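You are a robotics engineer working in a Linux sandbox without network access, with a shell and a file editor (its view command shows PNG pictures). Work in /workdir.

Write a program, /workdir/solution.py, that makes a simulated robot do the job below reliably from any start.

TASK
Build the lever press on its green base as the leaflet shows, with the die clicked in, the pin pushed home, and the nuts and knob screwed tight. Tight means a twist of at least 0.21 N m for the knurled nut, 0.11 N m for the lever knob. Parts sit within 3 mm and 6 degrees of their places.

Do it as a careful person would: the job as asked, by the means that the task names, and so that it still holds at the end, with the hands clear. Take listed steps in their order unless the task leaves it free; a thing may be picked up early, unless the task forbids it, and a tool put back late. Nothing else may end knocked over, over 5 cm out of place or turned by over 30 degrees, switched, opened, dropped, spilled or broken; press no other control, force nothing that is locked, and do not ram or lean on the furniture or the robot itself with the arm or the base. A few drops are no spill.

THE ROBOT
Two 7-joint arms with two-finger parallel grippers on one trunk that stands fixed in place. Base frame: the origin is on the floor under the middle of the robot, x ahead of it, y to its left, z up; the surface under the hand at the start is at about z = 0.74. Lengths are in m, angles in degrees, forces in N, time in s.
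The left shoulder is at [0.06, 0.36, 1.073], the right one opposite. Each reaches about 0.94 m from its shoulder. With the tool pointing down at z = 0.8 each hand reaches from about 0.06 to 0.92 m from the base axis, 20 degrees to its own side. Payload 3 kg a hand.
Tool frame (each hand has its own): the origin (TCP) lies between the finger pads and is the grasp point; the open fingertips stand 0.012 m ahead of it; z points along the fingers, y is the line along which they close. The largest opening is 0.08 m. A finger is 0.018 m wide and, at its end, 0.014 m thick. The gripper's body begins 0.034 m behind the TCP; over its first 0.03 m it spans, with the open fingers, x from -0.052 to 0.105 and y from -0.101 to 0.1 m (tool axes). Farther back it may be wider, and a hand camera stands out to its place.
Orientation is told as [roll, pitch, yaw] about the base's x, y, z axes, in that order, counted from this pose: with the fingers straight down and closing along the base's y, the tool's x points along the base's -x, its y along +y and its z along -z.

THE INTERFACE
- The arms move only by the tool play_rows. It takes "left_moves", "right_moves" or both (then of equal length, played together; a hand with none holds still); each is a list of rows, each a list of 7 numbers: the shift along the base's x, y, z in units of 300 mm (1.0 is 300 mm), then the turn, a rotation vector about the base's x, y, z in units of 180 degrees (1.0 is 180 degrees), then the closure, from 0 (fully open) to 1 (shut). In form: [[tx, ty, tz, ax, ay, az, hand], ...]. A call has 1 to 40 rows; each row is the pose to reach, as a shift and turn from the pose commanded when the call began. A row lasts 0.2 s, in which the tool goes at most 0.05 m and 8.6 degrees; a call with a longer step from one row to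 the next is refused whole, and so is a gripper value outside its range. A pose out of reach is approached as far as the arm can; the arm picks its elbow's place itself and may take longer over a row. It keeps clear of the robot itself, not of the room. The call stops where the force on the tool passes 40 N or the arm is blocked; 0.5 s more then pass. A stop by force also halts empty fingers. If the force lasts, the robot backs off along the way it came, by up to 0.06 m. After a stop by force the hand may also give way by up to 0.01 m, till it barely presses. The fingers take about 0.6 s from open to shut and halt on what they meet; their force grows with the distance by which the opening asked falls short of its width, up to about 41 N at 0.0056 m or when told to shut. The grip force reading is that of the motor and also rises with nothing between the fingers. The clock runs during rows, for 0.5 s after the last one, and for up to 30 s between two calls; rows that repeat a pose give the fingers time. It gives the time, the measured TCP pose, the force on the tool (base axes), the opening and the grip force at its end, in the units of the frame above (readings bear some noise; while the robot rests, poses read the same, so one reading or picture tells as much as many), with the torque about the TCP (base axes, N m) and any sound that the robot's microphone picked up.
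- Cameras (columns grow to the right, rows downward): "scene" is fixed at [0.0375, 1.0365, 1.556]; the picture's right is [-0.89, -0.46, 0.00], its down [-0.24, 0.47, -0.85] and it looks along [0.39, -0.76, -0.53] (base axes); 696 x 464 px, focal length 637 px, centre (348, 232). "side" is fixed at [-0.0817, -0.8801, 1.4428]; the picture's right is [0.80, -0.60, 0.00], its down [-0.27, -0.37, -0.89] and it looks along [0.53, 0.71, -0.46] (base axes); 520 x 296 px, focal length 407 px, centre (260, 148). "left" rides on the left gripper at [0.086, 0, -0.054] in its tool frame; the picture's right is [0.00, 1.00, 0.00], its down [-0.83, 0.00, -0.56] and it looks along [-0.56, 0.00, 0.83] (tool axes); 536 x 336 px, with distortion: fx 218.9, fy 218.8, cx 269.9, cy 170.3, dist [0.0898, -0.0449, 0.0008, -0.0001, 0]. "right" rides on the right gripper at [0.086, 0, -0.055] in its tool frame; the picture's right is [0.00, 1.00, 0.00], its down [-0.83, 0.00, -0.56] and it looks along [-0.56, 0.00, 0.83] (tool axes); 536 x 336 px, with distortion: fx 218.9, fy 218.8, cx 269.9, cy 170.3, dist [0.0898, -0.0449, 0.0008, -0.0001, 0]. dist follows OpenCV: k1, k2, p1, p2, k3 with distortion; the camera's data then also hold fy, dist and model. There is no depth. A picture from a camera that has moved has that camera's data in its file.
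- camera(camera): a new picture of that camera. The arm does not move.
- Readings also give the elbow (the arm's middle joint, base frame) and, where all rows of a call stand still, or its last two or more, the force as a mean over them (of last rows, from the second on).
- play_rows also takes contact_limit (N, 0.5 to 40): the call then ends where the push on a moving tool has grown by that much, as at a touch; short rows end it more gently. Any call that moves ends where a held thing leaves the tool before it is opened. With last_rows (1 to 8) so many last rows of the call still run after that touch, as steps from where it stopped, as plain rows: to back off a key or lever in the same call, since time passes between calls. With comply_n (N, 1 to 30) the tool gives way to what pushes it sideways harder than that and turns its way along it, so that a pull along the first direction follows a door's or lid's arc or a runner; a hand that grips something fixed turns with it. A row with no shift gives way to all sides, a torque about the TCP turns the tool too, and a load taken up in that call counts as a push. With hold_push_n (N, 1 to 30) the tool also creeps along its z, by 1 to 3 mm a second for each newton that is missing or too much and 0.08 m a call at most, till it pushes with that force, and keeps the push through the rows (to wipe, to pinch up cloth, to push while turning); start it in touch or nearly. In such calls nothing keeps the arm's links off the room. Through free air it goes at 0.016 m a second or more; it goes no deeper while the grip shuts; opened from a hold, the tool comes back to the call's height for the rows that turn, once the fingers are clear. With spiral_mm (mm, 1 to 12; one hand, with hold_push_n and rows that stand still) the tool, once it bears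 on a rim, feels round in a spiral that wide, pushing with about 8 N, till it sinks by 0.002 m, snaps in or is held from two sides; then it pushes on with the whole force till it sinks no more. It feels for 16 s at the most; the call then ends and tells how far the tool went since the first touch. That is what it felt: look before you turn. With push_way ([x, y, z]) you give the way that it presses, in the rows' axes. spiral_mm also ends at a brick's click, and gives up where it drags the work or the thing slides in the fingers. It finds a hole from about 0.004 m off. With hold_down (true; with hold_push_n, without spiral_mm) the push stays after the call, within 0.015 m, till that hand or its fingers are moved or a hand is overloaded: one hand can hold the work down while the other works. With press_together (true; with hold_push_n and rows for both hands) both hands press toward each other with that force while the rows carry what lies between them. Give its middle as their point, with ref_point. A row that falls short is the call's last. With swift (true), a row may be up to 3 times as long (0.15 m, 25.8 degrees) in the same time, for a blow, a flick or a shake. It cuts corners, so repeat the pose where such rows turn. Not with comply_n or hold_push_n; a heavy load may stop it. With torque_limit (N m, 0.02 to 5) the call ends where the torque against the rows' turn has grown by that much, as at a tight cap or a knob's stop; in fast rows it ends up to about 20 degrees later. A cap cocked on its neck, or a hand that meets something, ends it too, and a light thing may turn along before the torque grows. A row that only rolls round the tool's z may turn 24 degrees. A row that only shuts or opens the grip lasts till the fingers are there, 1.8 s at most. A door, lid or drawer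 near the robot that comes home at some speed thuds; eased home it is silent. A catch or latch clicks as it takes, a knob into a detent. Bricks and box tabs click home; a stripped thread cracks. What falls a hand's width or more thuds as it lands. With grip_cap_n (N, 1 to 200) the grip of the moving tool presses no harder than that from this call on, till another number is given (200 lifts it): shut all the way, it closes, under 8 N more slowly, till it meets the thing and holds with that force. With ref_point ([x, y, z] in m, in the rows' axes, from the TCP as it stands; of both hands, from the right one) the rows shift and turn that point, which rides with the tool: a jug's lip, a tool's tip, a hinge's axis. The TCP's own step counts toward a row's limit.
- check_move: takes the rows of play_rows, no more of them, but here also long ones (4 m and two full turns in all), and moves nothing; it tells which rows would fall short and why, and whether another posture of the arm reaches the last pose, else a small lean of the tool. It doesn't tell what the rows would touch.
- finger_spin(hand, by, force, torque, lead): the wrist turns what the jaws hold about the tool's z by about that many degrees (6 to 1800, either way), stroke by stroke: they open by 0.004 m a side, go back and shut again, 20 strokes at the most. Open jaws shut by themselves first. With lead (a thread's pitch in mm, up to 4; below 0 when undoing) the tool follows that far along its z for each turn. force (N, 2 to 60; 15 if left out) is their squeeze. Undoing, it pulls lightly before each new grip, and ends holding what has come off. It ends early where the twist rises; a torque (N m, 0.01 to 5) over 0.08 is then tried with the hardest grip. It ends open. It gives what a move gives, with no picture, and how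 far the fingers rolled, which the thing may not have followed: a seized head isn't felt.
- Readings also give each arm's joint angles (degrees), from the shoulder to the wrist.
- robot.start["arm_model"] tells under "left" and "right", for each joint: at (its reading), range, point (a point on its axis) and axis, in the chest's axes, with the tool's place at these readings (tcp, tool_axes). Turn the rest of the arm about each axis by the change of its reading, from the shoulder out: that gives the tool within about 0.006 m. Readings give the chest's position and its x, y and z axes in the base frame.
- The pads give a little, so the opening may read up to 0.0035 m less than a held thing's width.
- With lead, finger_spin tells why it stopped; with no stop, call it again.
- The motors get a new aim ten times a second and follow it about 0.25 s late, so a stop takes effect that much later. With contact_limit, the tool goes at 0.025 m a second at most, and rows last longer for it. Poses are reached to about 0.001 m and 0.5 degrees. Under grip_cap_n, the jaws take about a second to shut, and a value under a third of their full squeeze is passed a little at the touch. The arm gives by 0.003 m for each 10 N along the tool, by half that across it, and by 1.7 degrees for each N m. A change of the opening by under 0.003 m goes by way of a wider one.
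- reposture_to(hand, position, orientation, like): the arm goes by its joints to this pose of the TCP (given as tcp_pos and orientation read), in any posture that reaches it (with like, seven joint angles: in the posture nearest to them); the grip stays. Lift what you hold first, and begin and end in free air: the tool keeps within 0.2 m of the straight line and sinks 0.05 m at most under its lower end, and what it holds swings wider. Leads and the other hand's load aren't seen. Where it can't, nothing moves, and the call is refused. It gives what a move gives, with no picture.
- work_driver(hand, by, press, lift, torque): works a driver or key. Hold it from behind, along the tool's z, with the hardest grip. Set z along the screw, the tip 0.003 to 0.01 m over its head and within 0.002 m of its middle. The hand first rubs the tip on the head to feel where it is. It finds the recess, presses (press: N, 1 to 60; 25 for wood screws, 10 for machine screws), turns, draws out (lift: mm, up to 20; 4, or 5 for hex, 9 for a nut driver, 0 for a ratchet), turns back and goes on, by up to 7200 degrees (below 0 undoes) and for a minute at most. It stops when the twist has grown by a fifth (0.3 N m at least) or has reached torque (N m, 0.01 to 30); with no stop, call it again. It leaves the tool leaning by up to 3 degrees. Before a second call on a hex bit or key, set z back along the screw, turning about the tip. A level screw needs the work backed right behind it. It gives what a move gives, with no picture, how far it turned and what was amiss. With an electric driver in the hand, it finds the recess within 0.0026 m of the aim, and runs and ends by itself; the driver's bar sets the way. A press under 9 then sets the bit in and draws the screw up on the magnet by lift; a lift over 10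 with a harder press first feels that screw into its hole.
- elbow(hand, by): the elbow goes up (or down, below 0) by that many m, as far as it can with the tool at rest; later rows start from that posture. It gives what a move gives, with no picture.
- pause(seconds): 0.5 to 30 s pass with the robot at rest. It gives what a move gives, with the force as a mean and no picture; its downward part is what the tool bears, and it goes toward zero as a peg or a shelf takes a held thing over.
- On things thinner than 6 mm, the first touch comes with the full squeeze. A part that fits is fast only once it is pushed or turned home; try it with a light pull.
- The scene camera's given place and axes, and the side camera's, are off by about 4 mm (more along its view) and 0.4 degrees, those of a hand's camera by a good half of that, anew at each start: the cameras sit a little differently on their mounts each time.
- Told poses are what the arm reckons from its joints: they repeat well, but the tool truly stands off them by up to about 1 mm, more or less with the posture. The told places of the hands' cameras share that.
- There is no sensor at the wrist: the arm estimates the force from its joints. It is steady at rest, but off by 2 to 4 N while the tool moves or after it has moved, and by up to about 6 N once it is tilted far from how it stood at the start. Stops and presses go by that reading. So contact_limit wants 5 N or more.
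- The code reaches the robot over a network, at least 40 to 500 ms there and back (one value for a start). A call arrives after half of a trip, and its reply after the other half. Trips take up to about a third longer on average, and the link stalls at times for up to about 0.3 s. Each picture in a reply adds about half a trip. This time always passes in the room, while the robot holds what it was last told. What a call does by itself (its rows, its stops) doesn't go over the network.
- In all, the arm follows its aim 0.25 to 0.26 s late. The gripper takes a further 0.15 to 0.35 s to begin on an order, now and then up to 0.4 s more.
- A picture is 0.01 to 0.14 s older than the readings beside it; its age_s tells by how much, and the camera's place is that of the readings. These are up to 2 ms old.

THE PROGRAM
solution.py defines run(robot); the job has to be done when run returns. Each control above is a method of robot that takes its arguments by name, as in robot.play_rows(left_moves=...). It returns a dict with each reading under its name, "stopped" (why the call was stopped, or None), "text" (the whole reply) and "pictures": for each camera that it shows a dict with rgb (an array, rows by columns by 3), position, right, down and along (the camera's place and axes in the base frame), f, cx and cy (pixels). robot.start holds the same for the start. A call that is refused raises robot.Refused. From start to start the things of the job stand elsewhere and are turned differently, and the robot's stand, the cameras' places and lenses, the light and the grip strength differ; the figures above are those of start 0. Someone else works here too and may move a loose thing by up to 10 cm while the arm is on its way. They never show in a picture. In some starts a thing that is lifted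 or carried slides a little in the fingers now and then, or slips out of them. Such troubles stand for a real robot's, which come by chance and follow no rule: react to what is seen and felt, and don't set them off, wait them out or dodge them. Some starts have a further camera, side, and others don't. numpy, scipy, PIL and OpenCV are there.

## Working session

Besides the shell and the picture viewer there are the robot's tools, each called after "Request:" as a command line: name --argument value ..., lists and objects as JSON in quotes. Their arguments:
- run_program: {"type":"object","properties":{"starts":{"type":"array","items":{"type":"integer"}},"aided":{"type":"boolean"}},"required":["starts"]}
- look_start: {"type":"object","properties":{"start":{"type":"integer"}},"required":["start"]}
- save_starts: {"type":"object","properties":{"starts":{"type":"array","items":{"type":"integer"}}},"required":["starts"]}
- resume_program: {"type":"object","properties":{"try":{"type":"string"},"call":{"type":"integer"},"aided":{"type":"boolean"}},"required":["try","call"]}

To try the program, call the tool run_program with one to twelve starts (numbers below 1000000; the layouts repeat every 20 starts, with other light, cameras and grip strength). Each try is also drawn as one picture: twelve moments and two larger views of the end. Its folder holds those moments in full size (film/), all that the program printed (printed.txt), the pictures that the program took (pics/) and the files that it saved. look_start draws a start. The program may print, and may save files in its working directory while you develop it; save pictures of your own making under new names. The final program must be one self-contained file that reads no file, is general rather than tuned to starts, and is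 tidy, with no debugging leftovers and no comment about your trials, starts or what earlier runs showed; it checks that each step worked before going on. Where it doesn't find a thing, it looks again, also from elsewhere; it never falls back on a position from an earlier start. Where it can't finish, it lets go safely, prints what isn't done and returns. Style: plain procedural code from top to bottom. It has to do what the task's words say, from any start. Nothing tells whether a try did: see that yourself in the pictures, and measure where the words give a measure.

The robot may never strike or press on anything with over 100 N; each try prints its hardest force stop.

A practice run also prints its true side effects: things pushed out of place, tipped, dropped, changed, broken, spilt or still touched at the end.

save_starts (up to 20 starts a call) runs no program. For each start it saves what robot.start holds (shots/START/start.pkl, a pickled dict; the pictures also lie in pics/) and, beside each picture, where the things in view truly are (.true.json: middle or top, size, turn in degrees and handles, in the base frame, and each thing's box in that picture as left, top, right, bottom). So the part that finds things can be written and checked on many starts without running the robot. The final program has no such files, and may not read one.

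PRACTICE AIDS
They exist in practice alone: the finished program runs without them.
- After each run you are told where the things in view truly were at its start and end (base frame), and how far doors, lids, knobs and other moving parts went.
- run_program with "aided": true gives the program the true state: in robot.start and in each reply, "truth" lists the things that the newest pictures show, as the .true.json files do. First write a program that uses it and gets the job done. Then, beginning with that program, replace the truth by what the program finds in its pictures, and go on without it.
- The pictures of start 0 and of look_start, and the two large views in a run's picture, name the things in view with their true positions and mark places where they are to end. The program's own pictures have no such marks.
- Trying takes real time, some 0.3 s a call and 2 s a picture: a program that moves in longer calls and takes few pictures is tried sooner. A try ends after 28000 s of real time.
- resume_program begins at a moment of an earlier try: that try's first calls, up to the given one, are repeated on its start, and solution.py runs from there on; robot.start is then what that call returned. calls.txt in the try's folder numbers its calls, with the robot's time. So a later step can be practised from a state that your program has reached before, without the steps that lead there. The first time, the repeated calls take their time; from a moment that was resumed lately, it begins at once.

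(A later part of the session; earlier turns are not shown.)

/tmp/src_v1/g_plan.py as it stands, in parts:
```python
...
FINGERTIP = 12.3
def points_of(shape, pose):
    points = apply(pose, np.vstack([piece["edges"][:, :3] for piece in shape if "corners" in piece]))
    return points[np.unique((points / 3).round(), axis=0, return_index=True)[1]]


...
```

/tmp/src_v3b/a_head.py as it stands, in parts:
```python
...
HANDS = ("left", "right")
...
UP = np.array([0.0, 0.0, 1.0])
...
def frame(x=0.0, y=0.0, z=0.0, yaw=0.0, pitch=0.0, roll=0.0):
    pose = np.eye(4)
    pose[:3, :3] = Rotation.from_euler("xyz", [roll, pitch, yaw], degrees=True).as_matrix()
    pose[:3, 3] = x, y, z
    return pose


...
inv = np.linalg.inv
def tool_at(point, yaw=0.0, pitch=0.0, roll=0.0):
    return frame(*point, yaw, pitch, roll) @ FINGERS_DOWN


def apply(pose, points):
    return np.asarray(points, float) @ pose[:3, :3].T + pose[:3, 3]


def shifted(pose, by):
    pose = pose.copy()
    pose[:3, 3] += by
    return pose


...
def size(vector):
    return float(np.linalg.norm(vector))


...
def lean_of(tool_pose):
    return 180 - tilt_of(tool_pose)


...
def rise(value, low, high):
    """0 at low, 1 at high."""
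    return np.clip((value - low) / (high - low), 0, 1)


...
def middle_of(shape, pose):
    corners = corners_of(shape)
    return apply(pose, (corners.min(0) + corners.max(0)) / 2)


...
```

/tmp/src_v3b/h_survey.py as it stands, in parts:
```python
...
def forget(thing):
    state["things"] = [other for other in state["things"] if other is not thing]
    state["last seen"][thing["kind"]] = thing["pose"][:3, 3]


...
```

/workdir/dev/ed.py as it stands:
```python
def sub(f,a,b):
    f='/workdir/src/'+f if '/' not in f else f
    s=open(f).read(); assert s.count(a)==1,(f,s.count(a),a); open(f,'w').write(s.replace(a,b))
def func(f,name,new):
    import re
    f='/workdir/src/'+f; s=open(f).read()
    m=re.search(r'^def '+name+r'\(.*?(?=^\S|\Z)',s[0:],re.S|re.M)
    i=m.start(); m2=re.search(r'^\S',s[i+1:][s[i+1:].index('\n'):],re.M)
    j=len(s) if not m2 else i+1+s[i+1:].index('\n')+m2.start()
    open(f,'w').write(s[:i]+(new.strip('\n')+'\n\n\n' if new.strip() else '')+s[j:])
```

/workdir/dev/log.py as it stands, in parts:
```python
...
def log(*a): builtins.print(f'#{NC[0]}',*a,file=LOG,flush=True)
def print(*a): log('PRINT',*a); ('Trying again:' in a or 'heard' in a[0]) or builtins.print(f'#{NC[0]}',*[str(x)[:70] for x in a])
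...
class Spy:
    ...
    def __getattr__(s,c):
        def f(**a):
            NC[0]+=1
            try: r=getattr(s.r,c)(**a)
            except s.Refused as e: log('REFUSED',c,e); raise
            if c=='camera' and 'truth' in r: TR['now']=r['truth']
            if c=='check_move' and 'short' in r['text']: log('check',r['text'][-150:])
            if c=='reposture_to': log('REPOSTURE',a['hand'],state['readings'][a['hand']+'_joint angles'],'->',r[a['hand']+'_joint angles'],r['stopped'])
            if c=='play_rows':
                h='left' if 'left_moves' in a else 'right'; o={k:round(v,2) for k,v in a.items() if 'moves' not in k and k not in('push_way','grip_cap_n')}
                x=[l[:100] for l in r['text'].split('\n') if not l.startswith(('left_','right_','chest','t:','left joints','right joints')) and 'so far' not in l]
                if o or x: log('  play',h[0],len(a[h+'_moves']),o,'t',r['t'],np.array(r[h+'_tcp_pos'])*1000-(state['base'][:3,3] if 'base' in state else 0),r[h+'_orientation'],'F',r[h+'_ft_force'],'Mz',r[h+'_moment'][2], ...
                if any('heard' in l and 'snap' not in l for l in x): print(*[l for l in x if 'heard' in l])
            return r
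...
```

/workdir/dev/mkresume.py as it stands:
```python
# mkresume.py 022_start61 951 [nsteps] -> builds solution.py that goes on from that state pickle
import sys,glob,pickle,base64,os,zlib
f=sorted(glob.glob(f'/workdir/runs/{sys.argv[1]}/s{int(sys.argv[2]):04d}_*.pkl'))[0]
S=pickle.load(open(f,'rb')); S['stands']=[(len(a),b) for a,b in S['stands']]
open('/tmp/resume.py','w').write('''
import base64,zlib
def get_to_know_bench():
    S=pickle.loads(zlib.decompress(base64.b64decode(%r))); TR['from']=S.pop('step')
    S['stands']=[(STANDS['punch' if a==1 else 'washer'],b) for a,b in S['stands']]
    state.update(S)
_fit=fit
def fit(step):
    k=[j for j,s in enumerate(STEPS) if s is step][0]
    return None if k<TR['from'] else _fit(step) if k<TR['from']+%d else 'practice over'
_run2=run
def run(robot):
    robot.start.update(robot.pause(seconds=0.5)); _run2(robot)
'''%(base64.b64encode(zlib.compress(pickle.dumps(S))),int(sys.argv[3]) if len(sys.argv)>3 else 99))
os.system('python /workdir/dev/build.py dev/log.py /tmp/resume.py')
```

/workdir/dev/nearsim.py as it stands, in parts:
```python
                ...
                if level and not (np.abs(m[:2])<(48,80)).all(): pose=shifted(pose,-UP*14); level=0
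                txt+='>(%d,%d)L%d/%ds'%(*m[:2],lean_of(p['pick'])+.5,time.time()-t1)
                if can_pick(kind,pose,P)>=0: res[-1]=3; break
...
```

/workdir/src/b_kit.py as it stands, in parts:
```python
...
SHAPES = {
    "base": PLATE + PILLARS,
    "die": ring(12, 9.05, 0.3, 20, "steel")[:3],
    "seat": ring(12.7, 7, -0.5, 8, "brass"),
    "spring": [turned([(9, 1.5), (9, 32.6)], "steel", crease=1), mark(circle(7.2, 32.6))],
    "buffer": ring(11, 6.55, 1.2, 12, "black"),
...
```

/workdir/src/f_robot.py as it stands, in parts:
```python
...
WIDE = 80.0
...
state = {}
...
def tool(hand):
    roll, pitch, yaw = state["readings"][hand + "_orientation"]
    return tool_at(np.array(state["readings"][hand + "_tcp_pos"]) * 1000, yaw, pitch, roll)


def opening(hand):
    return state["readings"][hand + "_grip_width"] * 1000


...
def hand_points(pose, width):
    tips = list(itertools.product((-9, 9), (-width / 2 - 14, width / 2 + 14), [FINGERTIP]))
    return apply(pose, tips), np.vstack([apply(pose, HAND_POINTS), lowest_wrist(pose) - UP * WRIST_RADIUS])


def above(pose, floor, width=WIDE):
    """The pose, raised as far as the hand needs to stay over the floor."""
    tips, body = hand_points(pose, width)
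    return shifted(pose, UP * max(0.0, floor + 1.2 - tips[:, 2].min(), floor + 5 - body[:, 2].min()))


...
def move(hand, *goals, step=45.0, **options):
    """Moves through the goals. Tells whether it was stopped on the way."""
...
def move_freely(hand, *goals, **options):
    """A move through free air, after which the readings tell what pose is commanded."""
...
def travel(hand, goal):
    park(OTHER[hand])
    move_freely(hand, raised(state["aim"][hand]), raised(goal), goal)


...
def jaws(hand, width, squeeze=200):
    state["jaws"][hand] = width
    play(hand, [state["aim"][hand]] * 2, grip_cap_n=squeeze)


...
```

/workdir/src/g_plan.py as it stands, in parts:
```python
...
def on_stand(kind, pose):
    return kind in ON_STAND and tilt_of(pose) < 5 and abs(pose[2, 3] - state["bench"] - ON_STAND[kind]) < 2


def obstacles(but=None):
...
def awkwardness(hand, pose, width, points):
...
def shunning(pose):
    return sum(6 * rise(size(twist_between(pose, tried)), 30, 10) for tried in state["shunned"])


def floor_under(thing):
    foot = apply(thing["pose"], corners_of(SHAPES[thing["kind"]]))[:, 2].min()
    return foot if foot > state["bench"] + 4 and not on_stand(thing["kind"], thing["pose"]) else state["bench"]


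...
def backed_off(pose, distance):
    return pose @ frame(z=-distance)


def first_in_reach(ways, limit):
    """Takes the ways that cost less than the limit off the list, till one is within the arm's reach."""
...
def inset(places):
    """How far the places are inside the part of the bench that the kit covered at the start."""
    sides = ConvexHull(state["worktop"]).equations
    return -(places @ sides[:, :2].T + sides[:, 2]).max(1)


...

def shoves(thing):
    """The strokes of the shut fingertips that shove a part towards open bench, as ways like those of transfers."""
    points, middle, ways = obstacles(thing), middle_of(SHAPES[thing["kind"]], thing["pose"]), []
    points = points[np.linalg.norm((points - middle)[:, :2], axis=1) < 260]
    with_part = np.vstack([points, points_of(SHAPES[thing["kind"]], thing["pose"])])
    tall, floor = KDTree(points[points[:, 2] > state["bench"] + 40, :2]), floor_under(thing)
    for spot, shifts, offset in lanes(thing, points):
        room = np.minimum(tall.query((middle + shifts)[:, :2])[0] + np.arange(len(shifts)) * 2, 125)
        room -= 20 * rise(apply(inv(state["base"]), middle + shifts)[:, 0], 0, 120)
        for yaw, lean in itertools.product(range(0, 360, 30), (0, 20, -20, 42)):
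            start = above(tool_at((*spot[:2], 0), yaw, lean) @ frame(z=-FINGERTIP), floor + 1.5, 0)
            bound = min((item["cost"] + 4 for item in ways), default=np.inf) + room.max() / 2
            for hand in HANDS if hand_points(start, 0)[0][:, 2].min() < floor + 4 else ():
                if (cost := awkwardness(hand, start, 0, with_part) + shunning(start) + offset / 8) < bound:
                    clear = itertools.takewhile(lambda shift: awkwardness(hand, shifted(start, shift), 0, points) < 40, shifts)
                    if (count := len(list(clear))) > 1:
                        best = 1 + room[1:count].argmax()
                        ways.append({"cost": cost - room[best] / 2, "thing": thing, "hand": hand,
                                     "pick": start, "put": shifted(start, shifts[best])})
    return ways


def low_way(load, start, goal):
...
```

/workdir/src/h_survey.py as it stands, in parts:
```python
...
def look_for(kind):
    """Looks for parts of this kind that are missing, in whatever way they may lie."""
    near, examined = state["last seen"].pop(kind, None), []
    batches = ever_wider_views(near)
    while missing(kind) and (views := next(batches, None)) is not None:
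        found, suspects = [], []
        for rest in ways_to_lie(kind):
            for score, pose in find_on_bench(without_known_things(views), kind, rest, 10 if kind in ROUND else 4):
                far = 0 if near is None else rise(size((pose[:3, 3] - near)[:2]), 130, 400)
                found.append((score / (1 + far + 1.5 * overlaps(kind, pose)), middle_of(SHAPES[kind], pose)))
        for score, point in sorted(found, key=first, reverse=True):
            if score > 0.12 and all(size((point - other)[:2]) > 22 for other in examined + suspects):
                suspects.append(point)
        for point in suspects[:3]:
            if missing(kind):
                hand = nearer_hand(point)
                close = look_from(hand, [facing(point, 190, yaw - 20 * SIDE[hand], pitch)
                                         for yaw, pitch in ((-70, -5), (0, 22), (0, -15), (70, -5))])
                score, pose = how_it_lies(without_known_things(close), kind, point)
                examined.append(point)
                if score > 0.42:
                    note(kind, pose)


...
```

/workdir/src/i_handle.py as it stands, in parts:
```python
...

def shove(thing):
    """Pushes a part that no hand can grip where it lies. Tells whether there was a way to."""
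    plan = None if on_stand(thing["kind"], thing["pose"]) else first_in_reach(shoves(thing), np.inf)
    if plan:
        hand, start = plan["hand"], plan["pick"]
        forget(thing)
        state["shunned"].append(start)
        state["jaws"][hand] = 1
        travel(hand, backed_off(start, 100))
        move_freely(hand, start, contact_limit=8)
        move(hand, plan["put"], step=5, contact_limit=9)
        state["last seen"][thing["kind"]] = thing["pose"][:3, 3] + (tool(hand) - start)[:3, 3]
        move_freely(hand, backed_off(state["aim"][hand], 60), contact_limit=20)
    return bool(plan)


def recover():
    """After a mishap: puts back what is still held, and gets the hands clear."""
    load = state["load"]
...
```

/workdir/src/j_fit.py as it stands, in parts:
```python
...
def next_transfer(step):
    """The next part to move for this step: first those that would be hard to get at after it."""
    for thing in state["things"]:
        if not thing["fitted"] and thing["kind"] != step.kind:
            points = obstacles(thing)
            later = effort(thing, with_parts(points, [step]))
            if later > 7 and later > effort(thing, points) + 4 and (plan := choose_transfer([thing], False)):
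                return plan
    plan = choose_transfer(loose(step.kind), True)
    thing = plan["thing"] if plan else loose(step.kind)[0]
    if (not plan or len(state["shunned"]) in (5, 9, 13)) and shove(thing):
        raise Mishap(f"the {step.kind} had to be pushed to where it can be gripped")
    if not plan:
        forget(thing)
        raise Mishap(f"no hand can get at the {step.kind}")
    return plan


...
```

```bash
cd /workdir && python - <<'EOF'
exec(open('dev/ed.py').read())
func('g_plan.py','lanes','''
def lanes(thing, body, points):
    """Where a part can be pinched in front or pushed from behind, each with the shifts that it is free to make."""
    middle, walls = middle_of(SHAPES[thing["kind"]], thing["pose"]), KDTree(points[points[:, 2] > floor_under(thing) + 3])
    least = min(2.5, walls.query(body)[0].min() - 0.7)
    for heading in range(0, 360, 15):
        ahead, aside = frame(yaw=heading)[:3, :2].T
        along, across, shifts = (body - middle) @ ahead, (body - middle) @ aside, np.outer(range(4, 120, 4), ahead)
        free = [walls.query(body + shift)[0].min() > max(least, min(size(shift) / 6, 2.5)) for shift in shifts]
        free &= inset((middle + shifts)[:, :2]) > min(30, inset(middle[None, :2])[0])
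        shifts = shifts[np.cumprod(free) > 0][1::3]
        if len(shifts) > 1:
            yield body[along > along.max() - 20].mean(0), True, shifts, 0
            for offset in {0, 6, -6, round(0.8 * across.min()), round(0.8 * across.max())}:
                behind = along[np.abs(across - offset) < 14].min() - 20
                yield middle + ahead * behind + aside * offset, False, shifts, 3 + abs(offset) / 8


def footholds(body, spot, pinch, floor):
    """The poses and openings with which the fingertips stand on the floor at the spot, shut or on both sides of a part."""
    for yaw, lean in itertools.product(range(0, 360, 15 if pinch else 30), (0, 20, -20, 35, 48)):
        pose = above(tool_at((*spot[:2], 0), yaw, lean) @ frame(z=-2 if pinch else -FINGERTIP), floor + 1, 0)
        x, y, _ = apply(inv(pose), body).T
        if not pinch:
            yield pose, 1
        elif np.abs(x).min() < 4 and np.ptp(between := y[np.abs(x) < 12]) < WIDE - 10:
            yield pose @ frame(y=(between.min() + between.max()) / 2), np.ptp(between) + 10
''')
func('g_plan.py','shoves','''
def shoves(thing):
    """The ways to slide a part towards open bench with the fingertips."""
    shape, points, ways = SHAPES[thing["kind"]], obstacles(thing), []
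    body, middle = points_of(shape, thing["pose"]), middle_of(shape, thing["pose"])
    with_part, tall = np.vstack([points, body]), KDTree(points[points[:, 2] > state["bench"] + 40, :2])

    def openness(places):
        return np.minimum(tall.query(places[:, :2])[0], 110) - 20 * rise(apply(inv(state["base"]), places)[:, 0], 0, 120)

    for spot, pinch, shifts, doubt in lanes(thing, body, points):
        gains = openness(middle + shifts) - openness(middle[None]) + np.arange(len(shifts))
        for start, width in footholds(body, spot, pinch, floor_under(thing)) if gains.max() > 3 else ():
            bound = min((item["cost"] + 6 for item in ways), default=np.inf) + gains.max() / 2
            for hand in HANDS:
                if (cost := awkwardness(hand, start, width, with_part) + shunning(start) + doubt) < bound:
                    clear = np.cumprod([awkwardness(hand, shifted(start, shift), width, points) < 40 for shift in shifts])
                    if (gain := (gains * clear).max()) > 3:
                        ways.append({"cost": cost - gain / 2, "hand": hand, "open": width, "pick": start,
                                     "put": shifted(start, shifts[(gains * clear).argmax()])})
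    return ways
''')
func('i_handle.py','shove','''
def shove(thing):
    """Slides a part away from where no hand can grip it properly. Tells whether there was a way to."""
    plan = None if on_stand(thing["kind"], thing["pose"]) else first_in_reach(shoves(thing), np.inf)
    if plan:
        hand, start = plan["hand"], plan["pick"]
        forget(thing)
        state["shunned"].append(start)
        state["jaws"][hand] = plan["open"]
        travel(hand, backed_off(start, 100))
        move_freely(hand, start, contact_limit=10)
        jaws(hand, 0, 15)
        move(hand, shifted(plan["put"], UP), step=5, contact_limit=12)
        state["last seen"][thing["kind"]] = thing["pose"][:3, 3] + (tool(hand) - start)[:3, 3]
        jaws(hand, opening(hand) + 7)
        move_freely(hand, backed_off(state["aim"][hand], 45), contact_limit=20)
    return bool(plan)
''')
sub('j_fit.py','had to be pushed to','had to be slid to')
sub('h_survey.py','''                far = 0 if near is None else rise(size((pose[:3, 3] - near)[:2]), 130, 400)
''','''                far = 2 * rise(inset(pose[None, :2, 3])[0], -30, -90)
                far += 0 if near is None else rise(size((pose[:3, 3] - near)[:2]), 130, 400)
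''')
sub('h_survey.py','''        found, suspects = [], []
''','''        found, suspects = [] if near is None else [(0.2, np.r_[near[:2], state["bench"] + 15])], []
''')
s=open('dev/log.py').read()
s=s.replace("            NC[0]+=1\n","            NC[0]+=1\n            if NC[0]>TR.get('budget',2100): raise RuntimeError('call budget')\n")
open('dev/log.py','w').write(s)
s=open('dev/mkresume.py').read()
s=s.replace("_fit=fit\n","_fit=fit; TR['budget']=330\n"); open('dev/mkresume.py','w').write(s)
s=open('dev/nearsim.py').read()
s=s.replace("txt+='>(%d,%d)L%d/%ds'%(*m[:2],lean_of(p['pick'])+.5,time.time()-t1)","txt+='>(%d,%d)L%dw%d/%ds'%(*m[:2],lean_of(p['pick'])+.5,p['open'],time.time()-t1)"); open('dev/nearsim.py','w').write(s)
EOF
python - <<'EOF'
exec(open('/workdir/dev/off.py').read())
for lean in (20,-20,35,48,-35): print(lean,hand_points(above(tool_at((0,0,0),0,lean),101,0),0)[0][:,2].min()-100)
EOF
export OMP_NUM_THREADS=1; (timeout 550 python dev/nearsim.py 0 30 punch lever washer > /tmp/n1.txt 2>&1 & timeout 550 python dev/nearsim.py 0 30 pin nut buffer > /tmp/n2.txt 2>&1; wait); cat /tmp/n1.txt /tmp/n2.txt | cut -c1-1000
```

```text
20 2.200000000000003
-20 2.200000000000003
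35 2.200000000000003
48 2.200000000000003
-35 22.891022631182153
punch [0, 15, 3, 9, 3] 695:(85,-16,0)r1>(87,-18)L0w1/4s>(89,-20)L0w1/3s NONE FAIL | 695:(-11,116,0)r1>(-107,90)L20w1/3s | 595:(85,-117,0)r1>(20,-154)L0w35/7s>(93,-135)L0w50/4s>(94,-138)L0w73/4s | 595:(76,2,0)r1>(104,110)L0w1/11s | 695:(57,-109,0)r1>(4,-162)L0w54/11s | 695:(-82,56,0)r1>(-82,167)L0w33/11s | 645:(99,-40,0)r1>(99,-103)L0w78/4s | 645:(84,-93,0)r1>(6,-172)L0w51/13s | 695:(15,17,14)r1>(29,13)L20w1/1s>(32,13)L48w1/5s>(35,12)L48w1/5s FAIL | 495:(64,-27,0)r1>(66,-29)L0w40/5s>(68,-31)L0w39/4s>(79,-42)L0w32/4s FAIL | 695:(-47,-131,0)r1>(-126,-53)L0w61/6s | 645:(-26,-32,14)r1>(-122,-87)L35w70/13s>(-151,-194)L0w31/10s | 147s
lever [9, 5, 1, 13, 2] 495:(-52,101,0)r0>(-52,212)L0w62/9s | 645:(89,-10,0)r2>(89,-121)L0w37/10s | 645:(-31,-18,14)r2>(41,-38)L20w1/4s NONE FAIL | 495:(85,67,0)r0>(56,174)L0w36/2s | 695:(-85,0,0)r0>(-181,55)L0w43/9s | 645:(57,-109,0)r0>(57,-220)L20w71/7s | 495:(84,-93,0)r2>(29,-190)L0w46/15s | 595:(6,92,0)r0>(-89,147)L0w46/13s | 495:(19,-38,14)r0>(19,-149)L20w44/12s | 695:(31,58,14)r0>(2,165)L20w46/10s | 695:(-99,44,0)r0>(-154,140)L0w45/14s | 645:(26,-53,14)r2>(26,-164)L20w48/14s | 645:(-82,-13,0)r0>(-138,82)L0w45/15s | 495:(-8,26,14)r2>(-34,19)L0w30/1s NONE FAIL | 595:(-78,-56,0)r0>(-134,39)L0w51/15s | 171s
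washer [8, 13, 1, 2, 6] 695:(85,-16,0)r0 NONE FAIL | 645:(61,16,0)r1 NONE FAIL | 695:(91,-35,0)r1 NONE FAIL | 645:(30,-61,14)r1>(1,-168)L48w27/13s | 495:(15,27,14)r1 NONE FAIL | 645:(-72,55,0)r1 NONE FAIL | 645:(82,-6,0)r1>(82,-33)L20w1/7s | 695:(65,8,0)r1 NONE FAIL | 66s
pin [4, 4, 3, 13, 6] 495:(-99,96,0)r0>(-70,203)L0w37/11s | 695:(-83,89,0)r1>(-27,185)L20w1/9s | 695:(85,-16,0)r0 NONE FAIL | 695:(42,116,0)r1>(-13,212)L20w25/7s | 495:(-86,92,0)r1>(-182,117)L48w1/6s | 595:(-54,-101,0)r0>(-110,-197)L0w55/22s | 645:(61,16,0)r1 NONE FAIL | 695:(91,-35,0)r1 NONE FAIL | 645:(-70,-25,0)r1>(-178,-53)L48w25/12s | 645:(30,-61,14)r1>(38,-48)L48w1/11s NONE FAIL | 645:(-50,-96,0)r1>(-161,-96)L35w25/14s | 495:(0,-90,0)r1>(-99,-90)L48w1/10s | 595:(-82,56,0)r0>(-138,152)L0w18/18s | 495:(64,130,0)r1>(-14,208)L48w24/13s | 695:(39,-46,14)r0 NONE FAIL | 695:(84,-93,0)r0>(6,-172)L20w36/5s | 595:(-37,58,14)r1>(-37,169)L48w1/10s | 645:(-78,-12,0)r0>(-64,-16)L20w1/27s NONE FAIL | 645:(67,69,0)r0>(67,144)L0w17/4s | 246s
nut [9, 14, 1, 5, 1] 645:(89,-10,0)r1>(89,-121)L0w1/8s | 645:(-77,61,0)r1>(-48,169)L0w37/11s | 695:(-70,-25,0)r1>(-126,-121)L0w38/11s | 695:(-66,-28,0)r1>(-122,-124)L20w38/10s | 645:(14,-109,0)r1>(-64,-188)L20w37/11s | 645:(-15,23,14)r0 NONE FAIL | 70s
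buffer [9, 13, 0, 4, 4] 645:(61,16,0)r1>(61,127)L0w1/6s | 695:(91,-35,0)r1 NONE FAIL | 645:(30,-61,14)r1>(100,-131)L35w33/15s | 595:(33,123,0)r1>(33,234)L0w30/11s | 495:(15,27,14)r1 NONE FAIL | 645:(-72,55,0)r1 NONE FAIL | 645:(82,-6,0)r1>(82,-117)L0w31/6s | 695:(65,8,0)r1 NONE FAIL | 64s
```

```bash
cd /workdir && wc -l src/*.py dev/*.py && ls runs | tail -15
```

```text
   151 src/a_head.py
   103 src/b_kit.py
   162 src/c_vision.py
    47 src/d_calib.py
   142 src/e_find.py
   177 src/f_robot.py
   276 src/g_plan.py
   205 src/h_survey.py
   183 src/i_handle.py
   333 src/j_fit.py
    60 dev/ba.py
     4 dev/build.py
    20 dev/calall.py
     7 dev/cmap.py
    53 dev/dims.py
    51 dev/drop.py
    10 dev/ed.py
    26 dev/ex_lib.py
    25 dev/findtest.py
    17 dev/fumble.py
    17 dev/lies.py
    16 dev/lies2.py
    28 dev/liesim.py
    68 dev/log.py
    19 dev/mkresume.py
    40 dev/nearsim.py
    50 dev/off.py
    36 dev/p1.py
    18 dev/p2.py
    16 dev/p3.py
    48 dev/pl.py
    39 dev/plansim.py
     3 dev/s0.py
    15 dev/show.py
    42 dev/tight.py
    35 dev/ut.py
  2542 total
022_start72
022_start73
023_start75
023_start76
023_start82
023_start84
023_start85
023_start88
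023_start97
023_start98
024_start97
025_start97
026_start97
027_start73
028_start63
```

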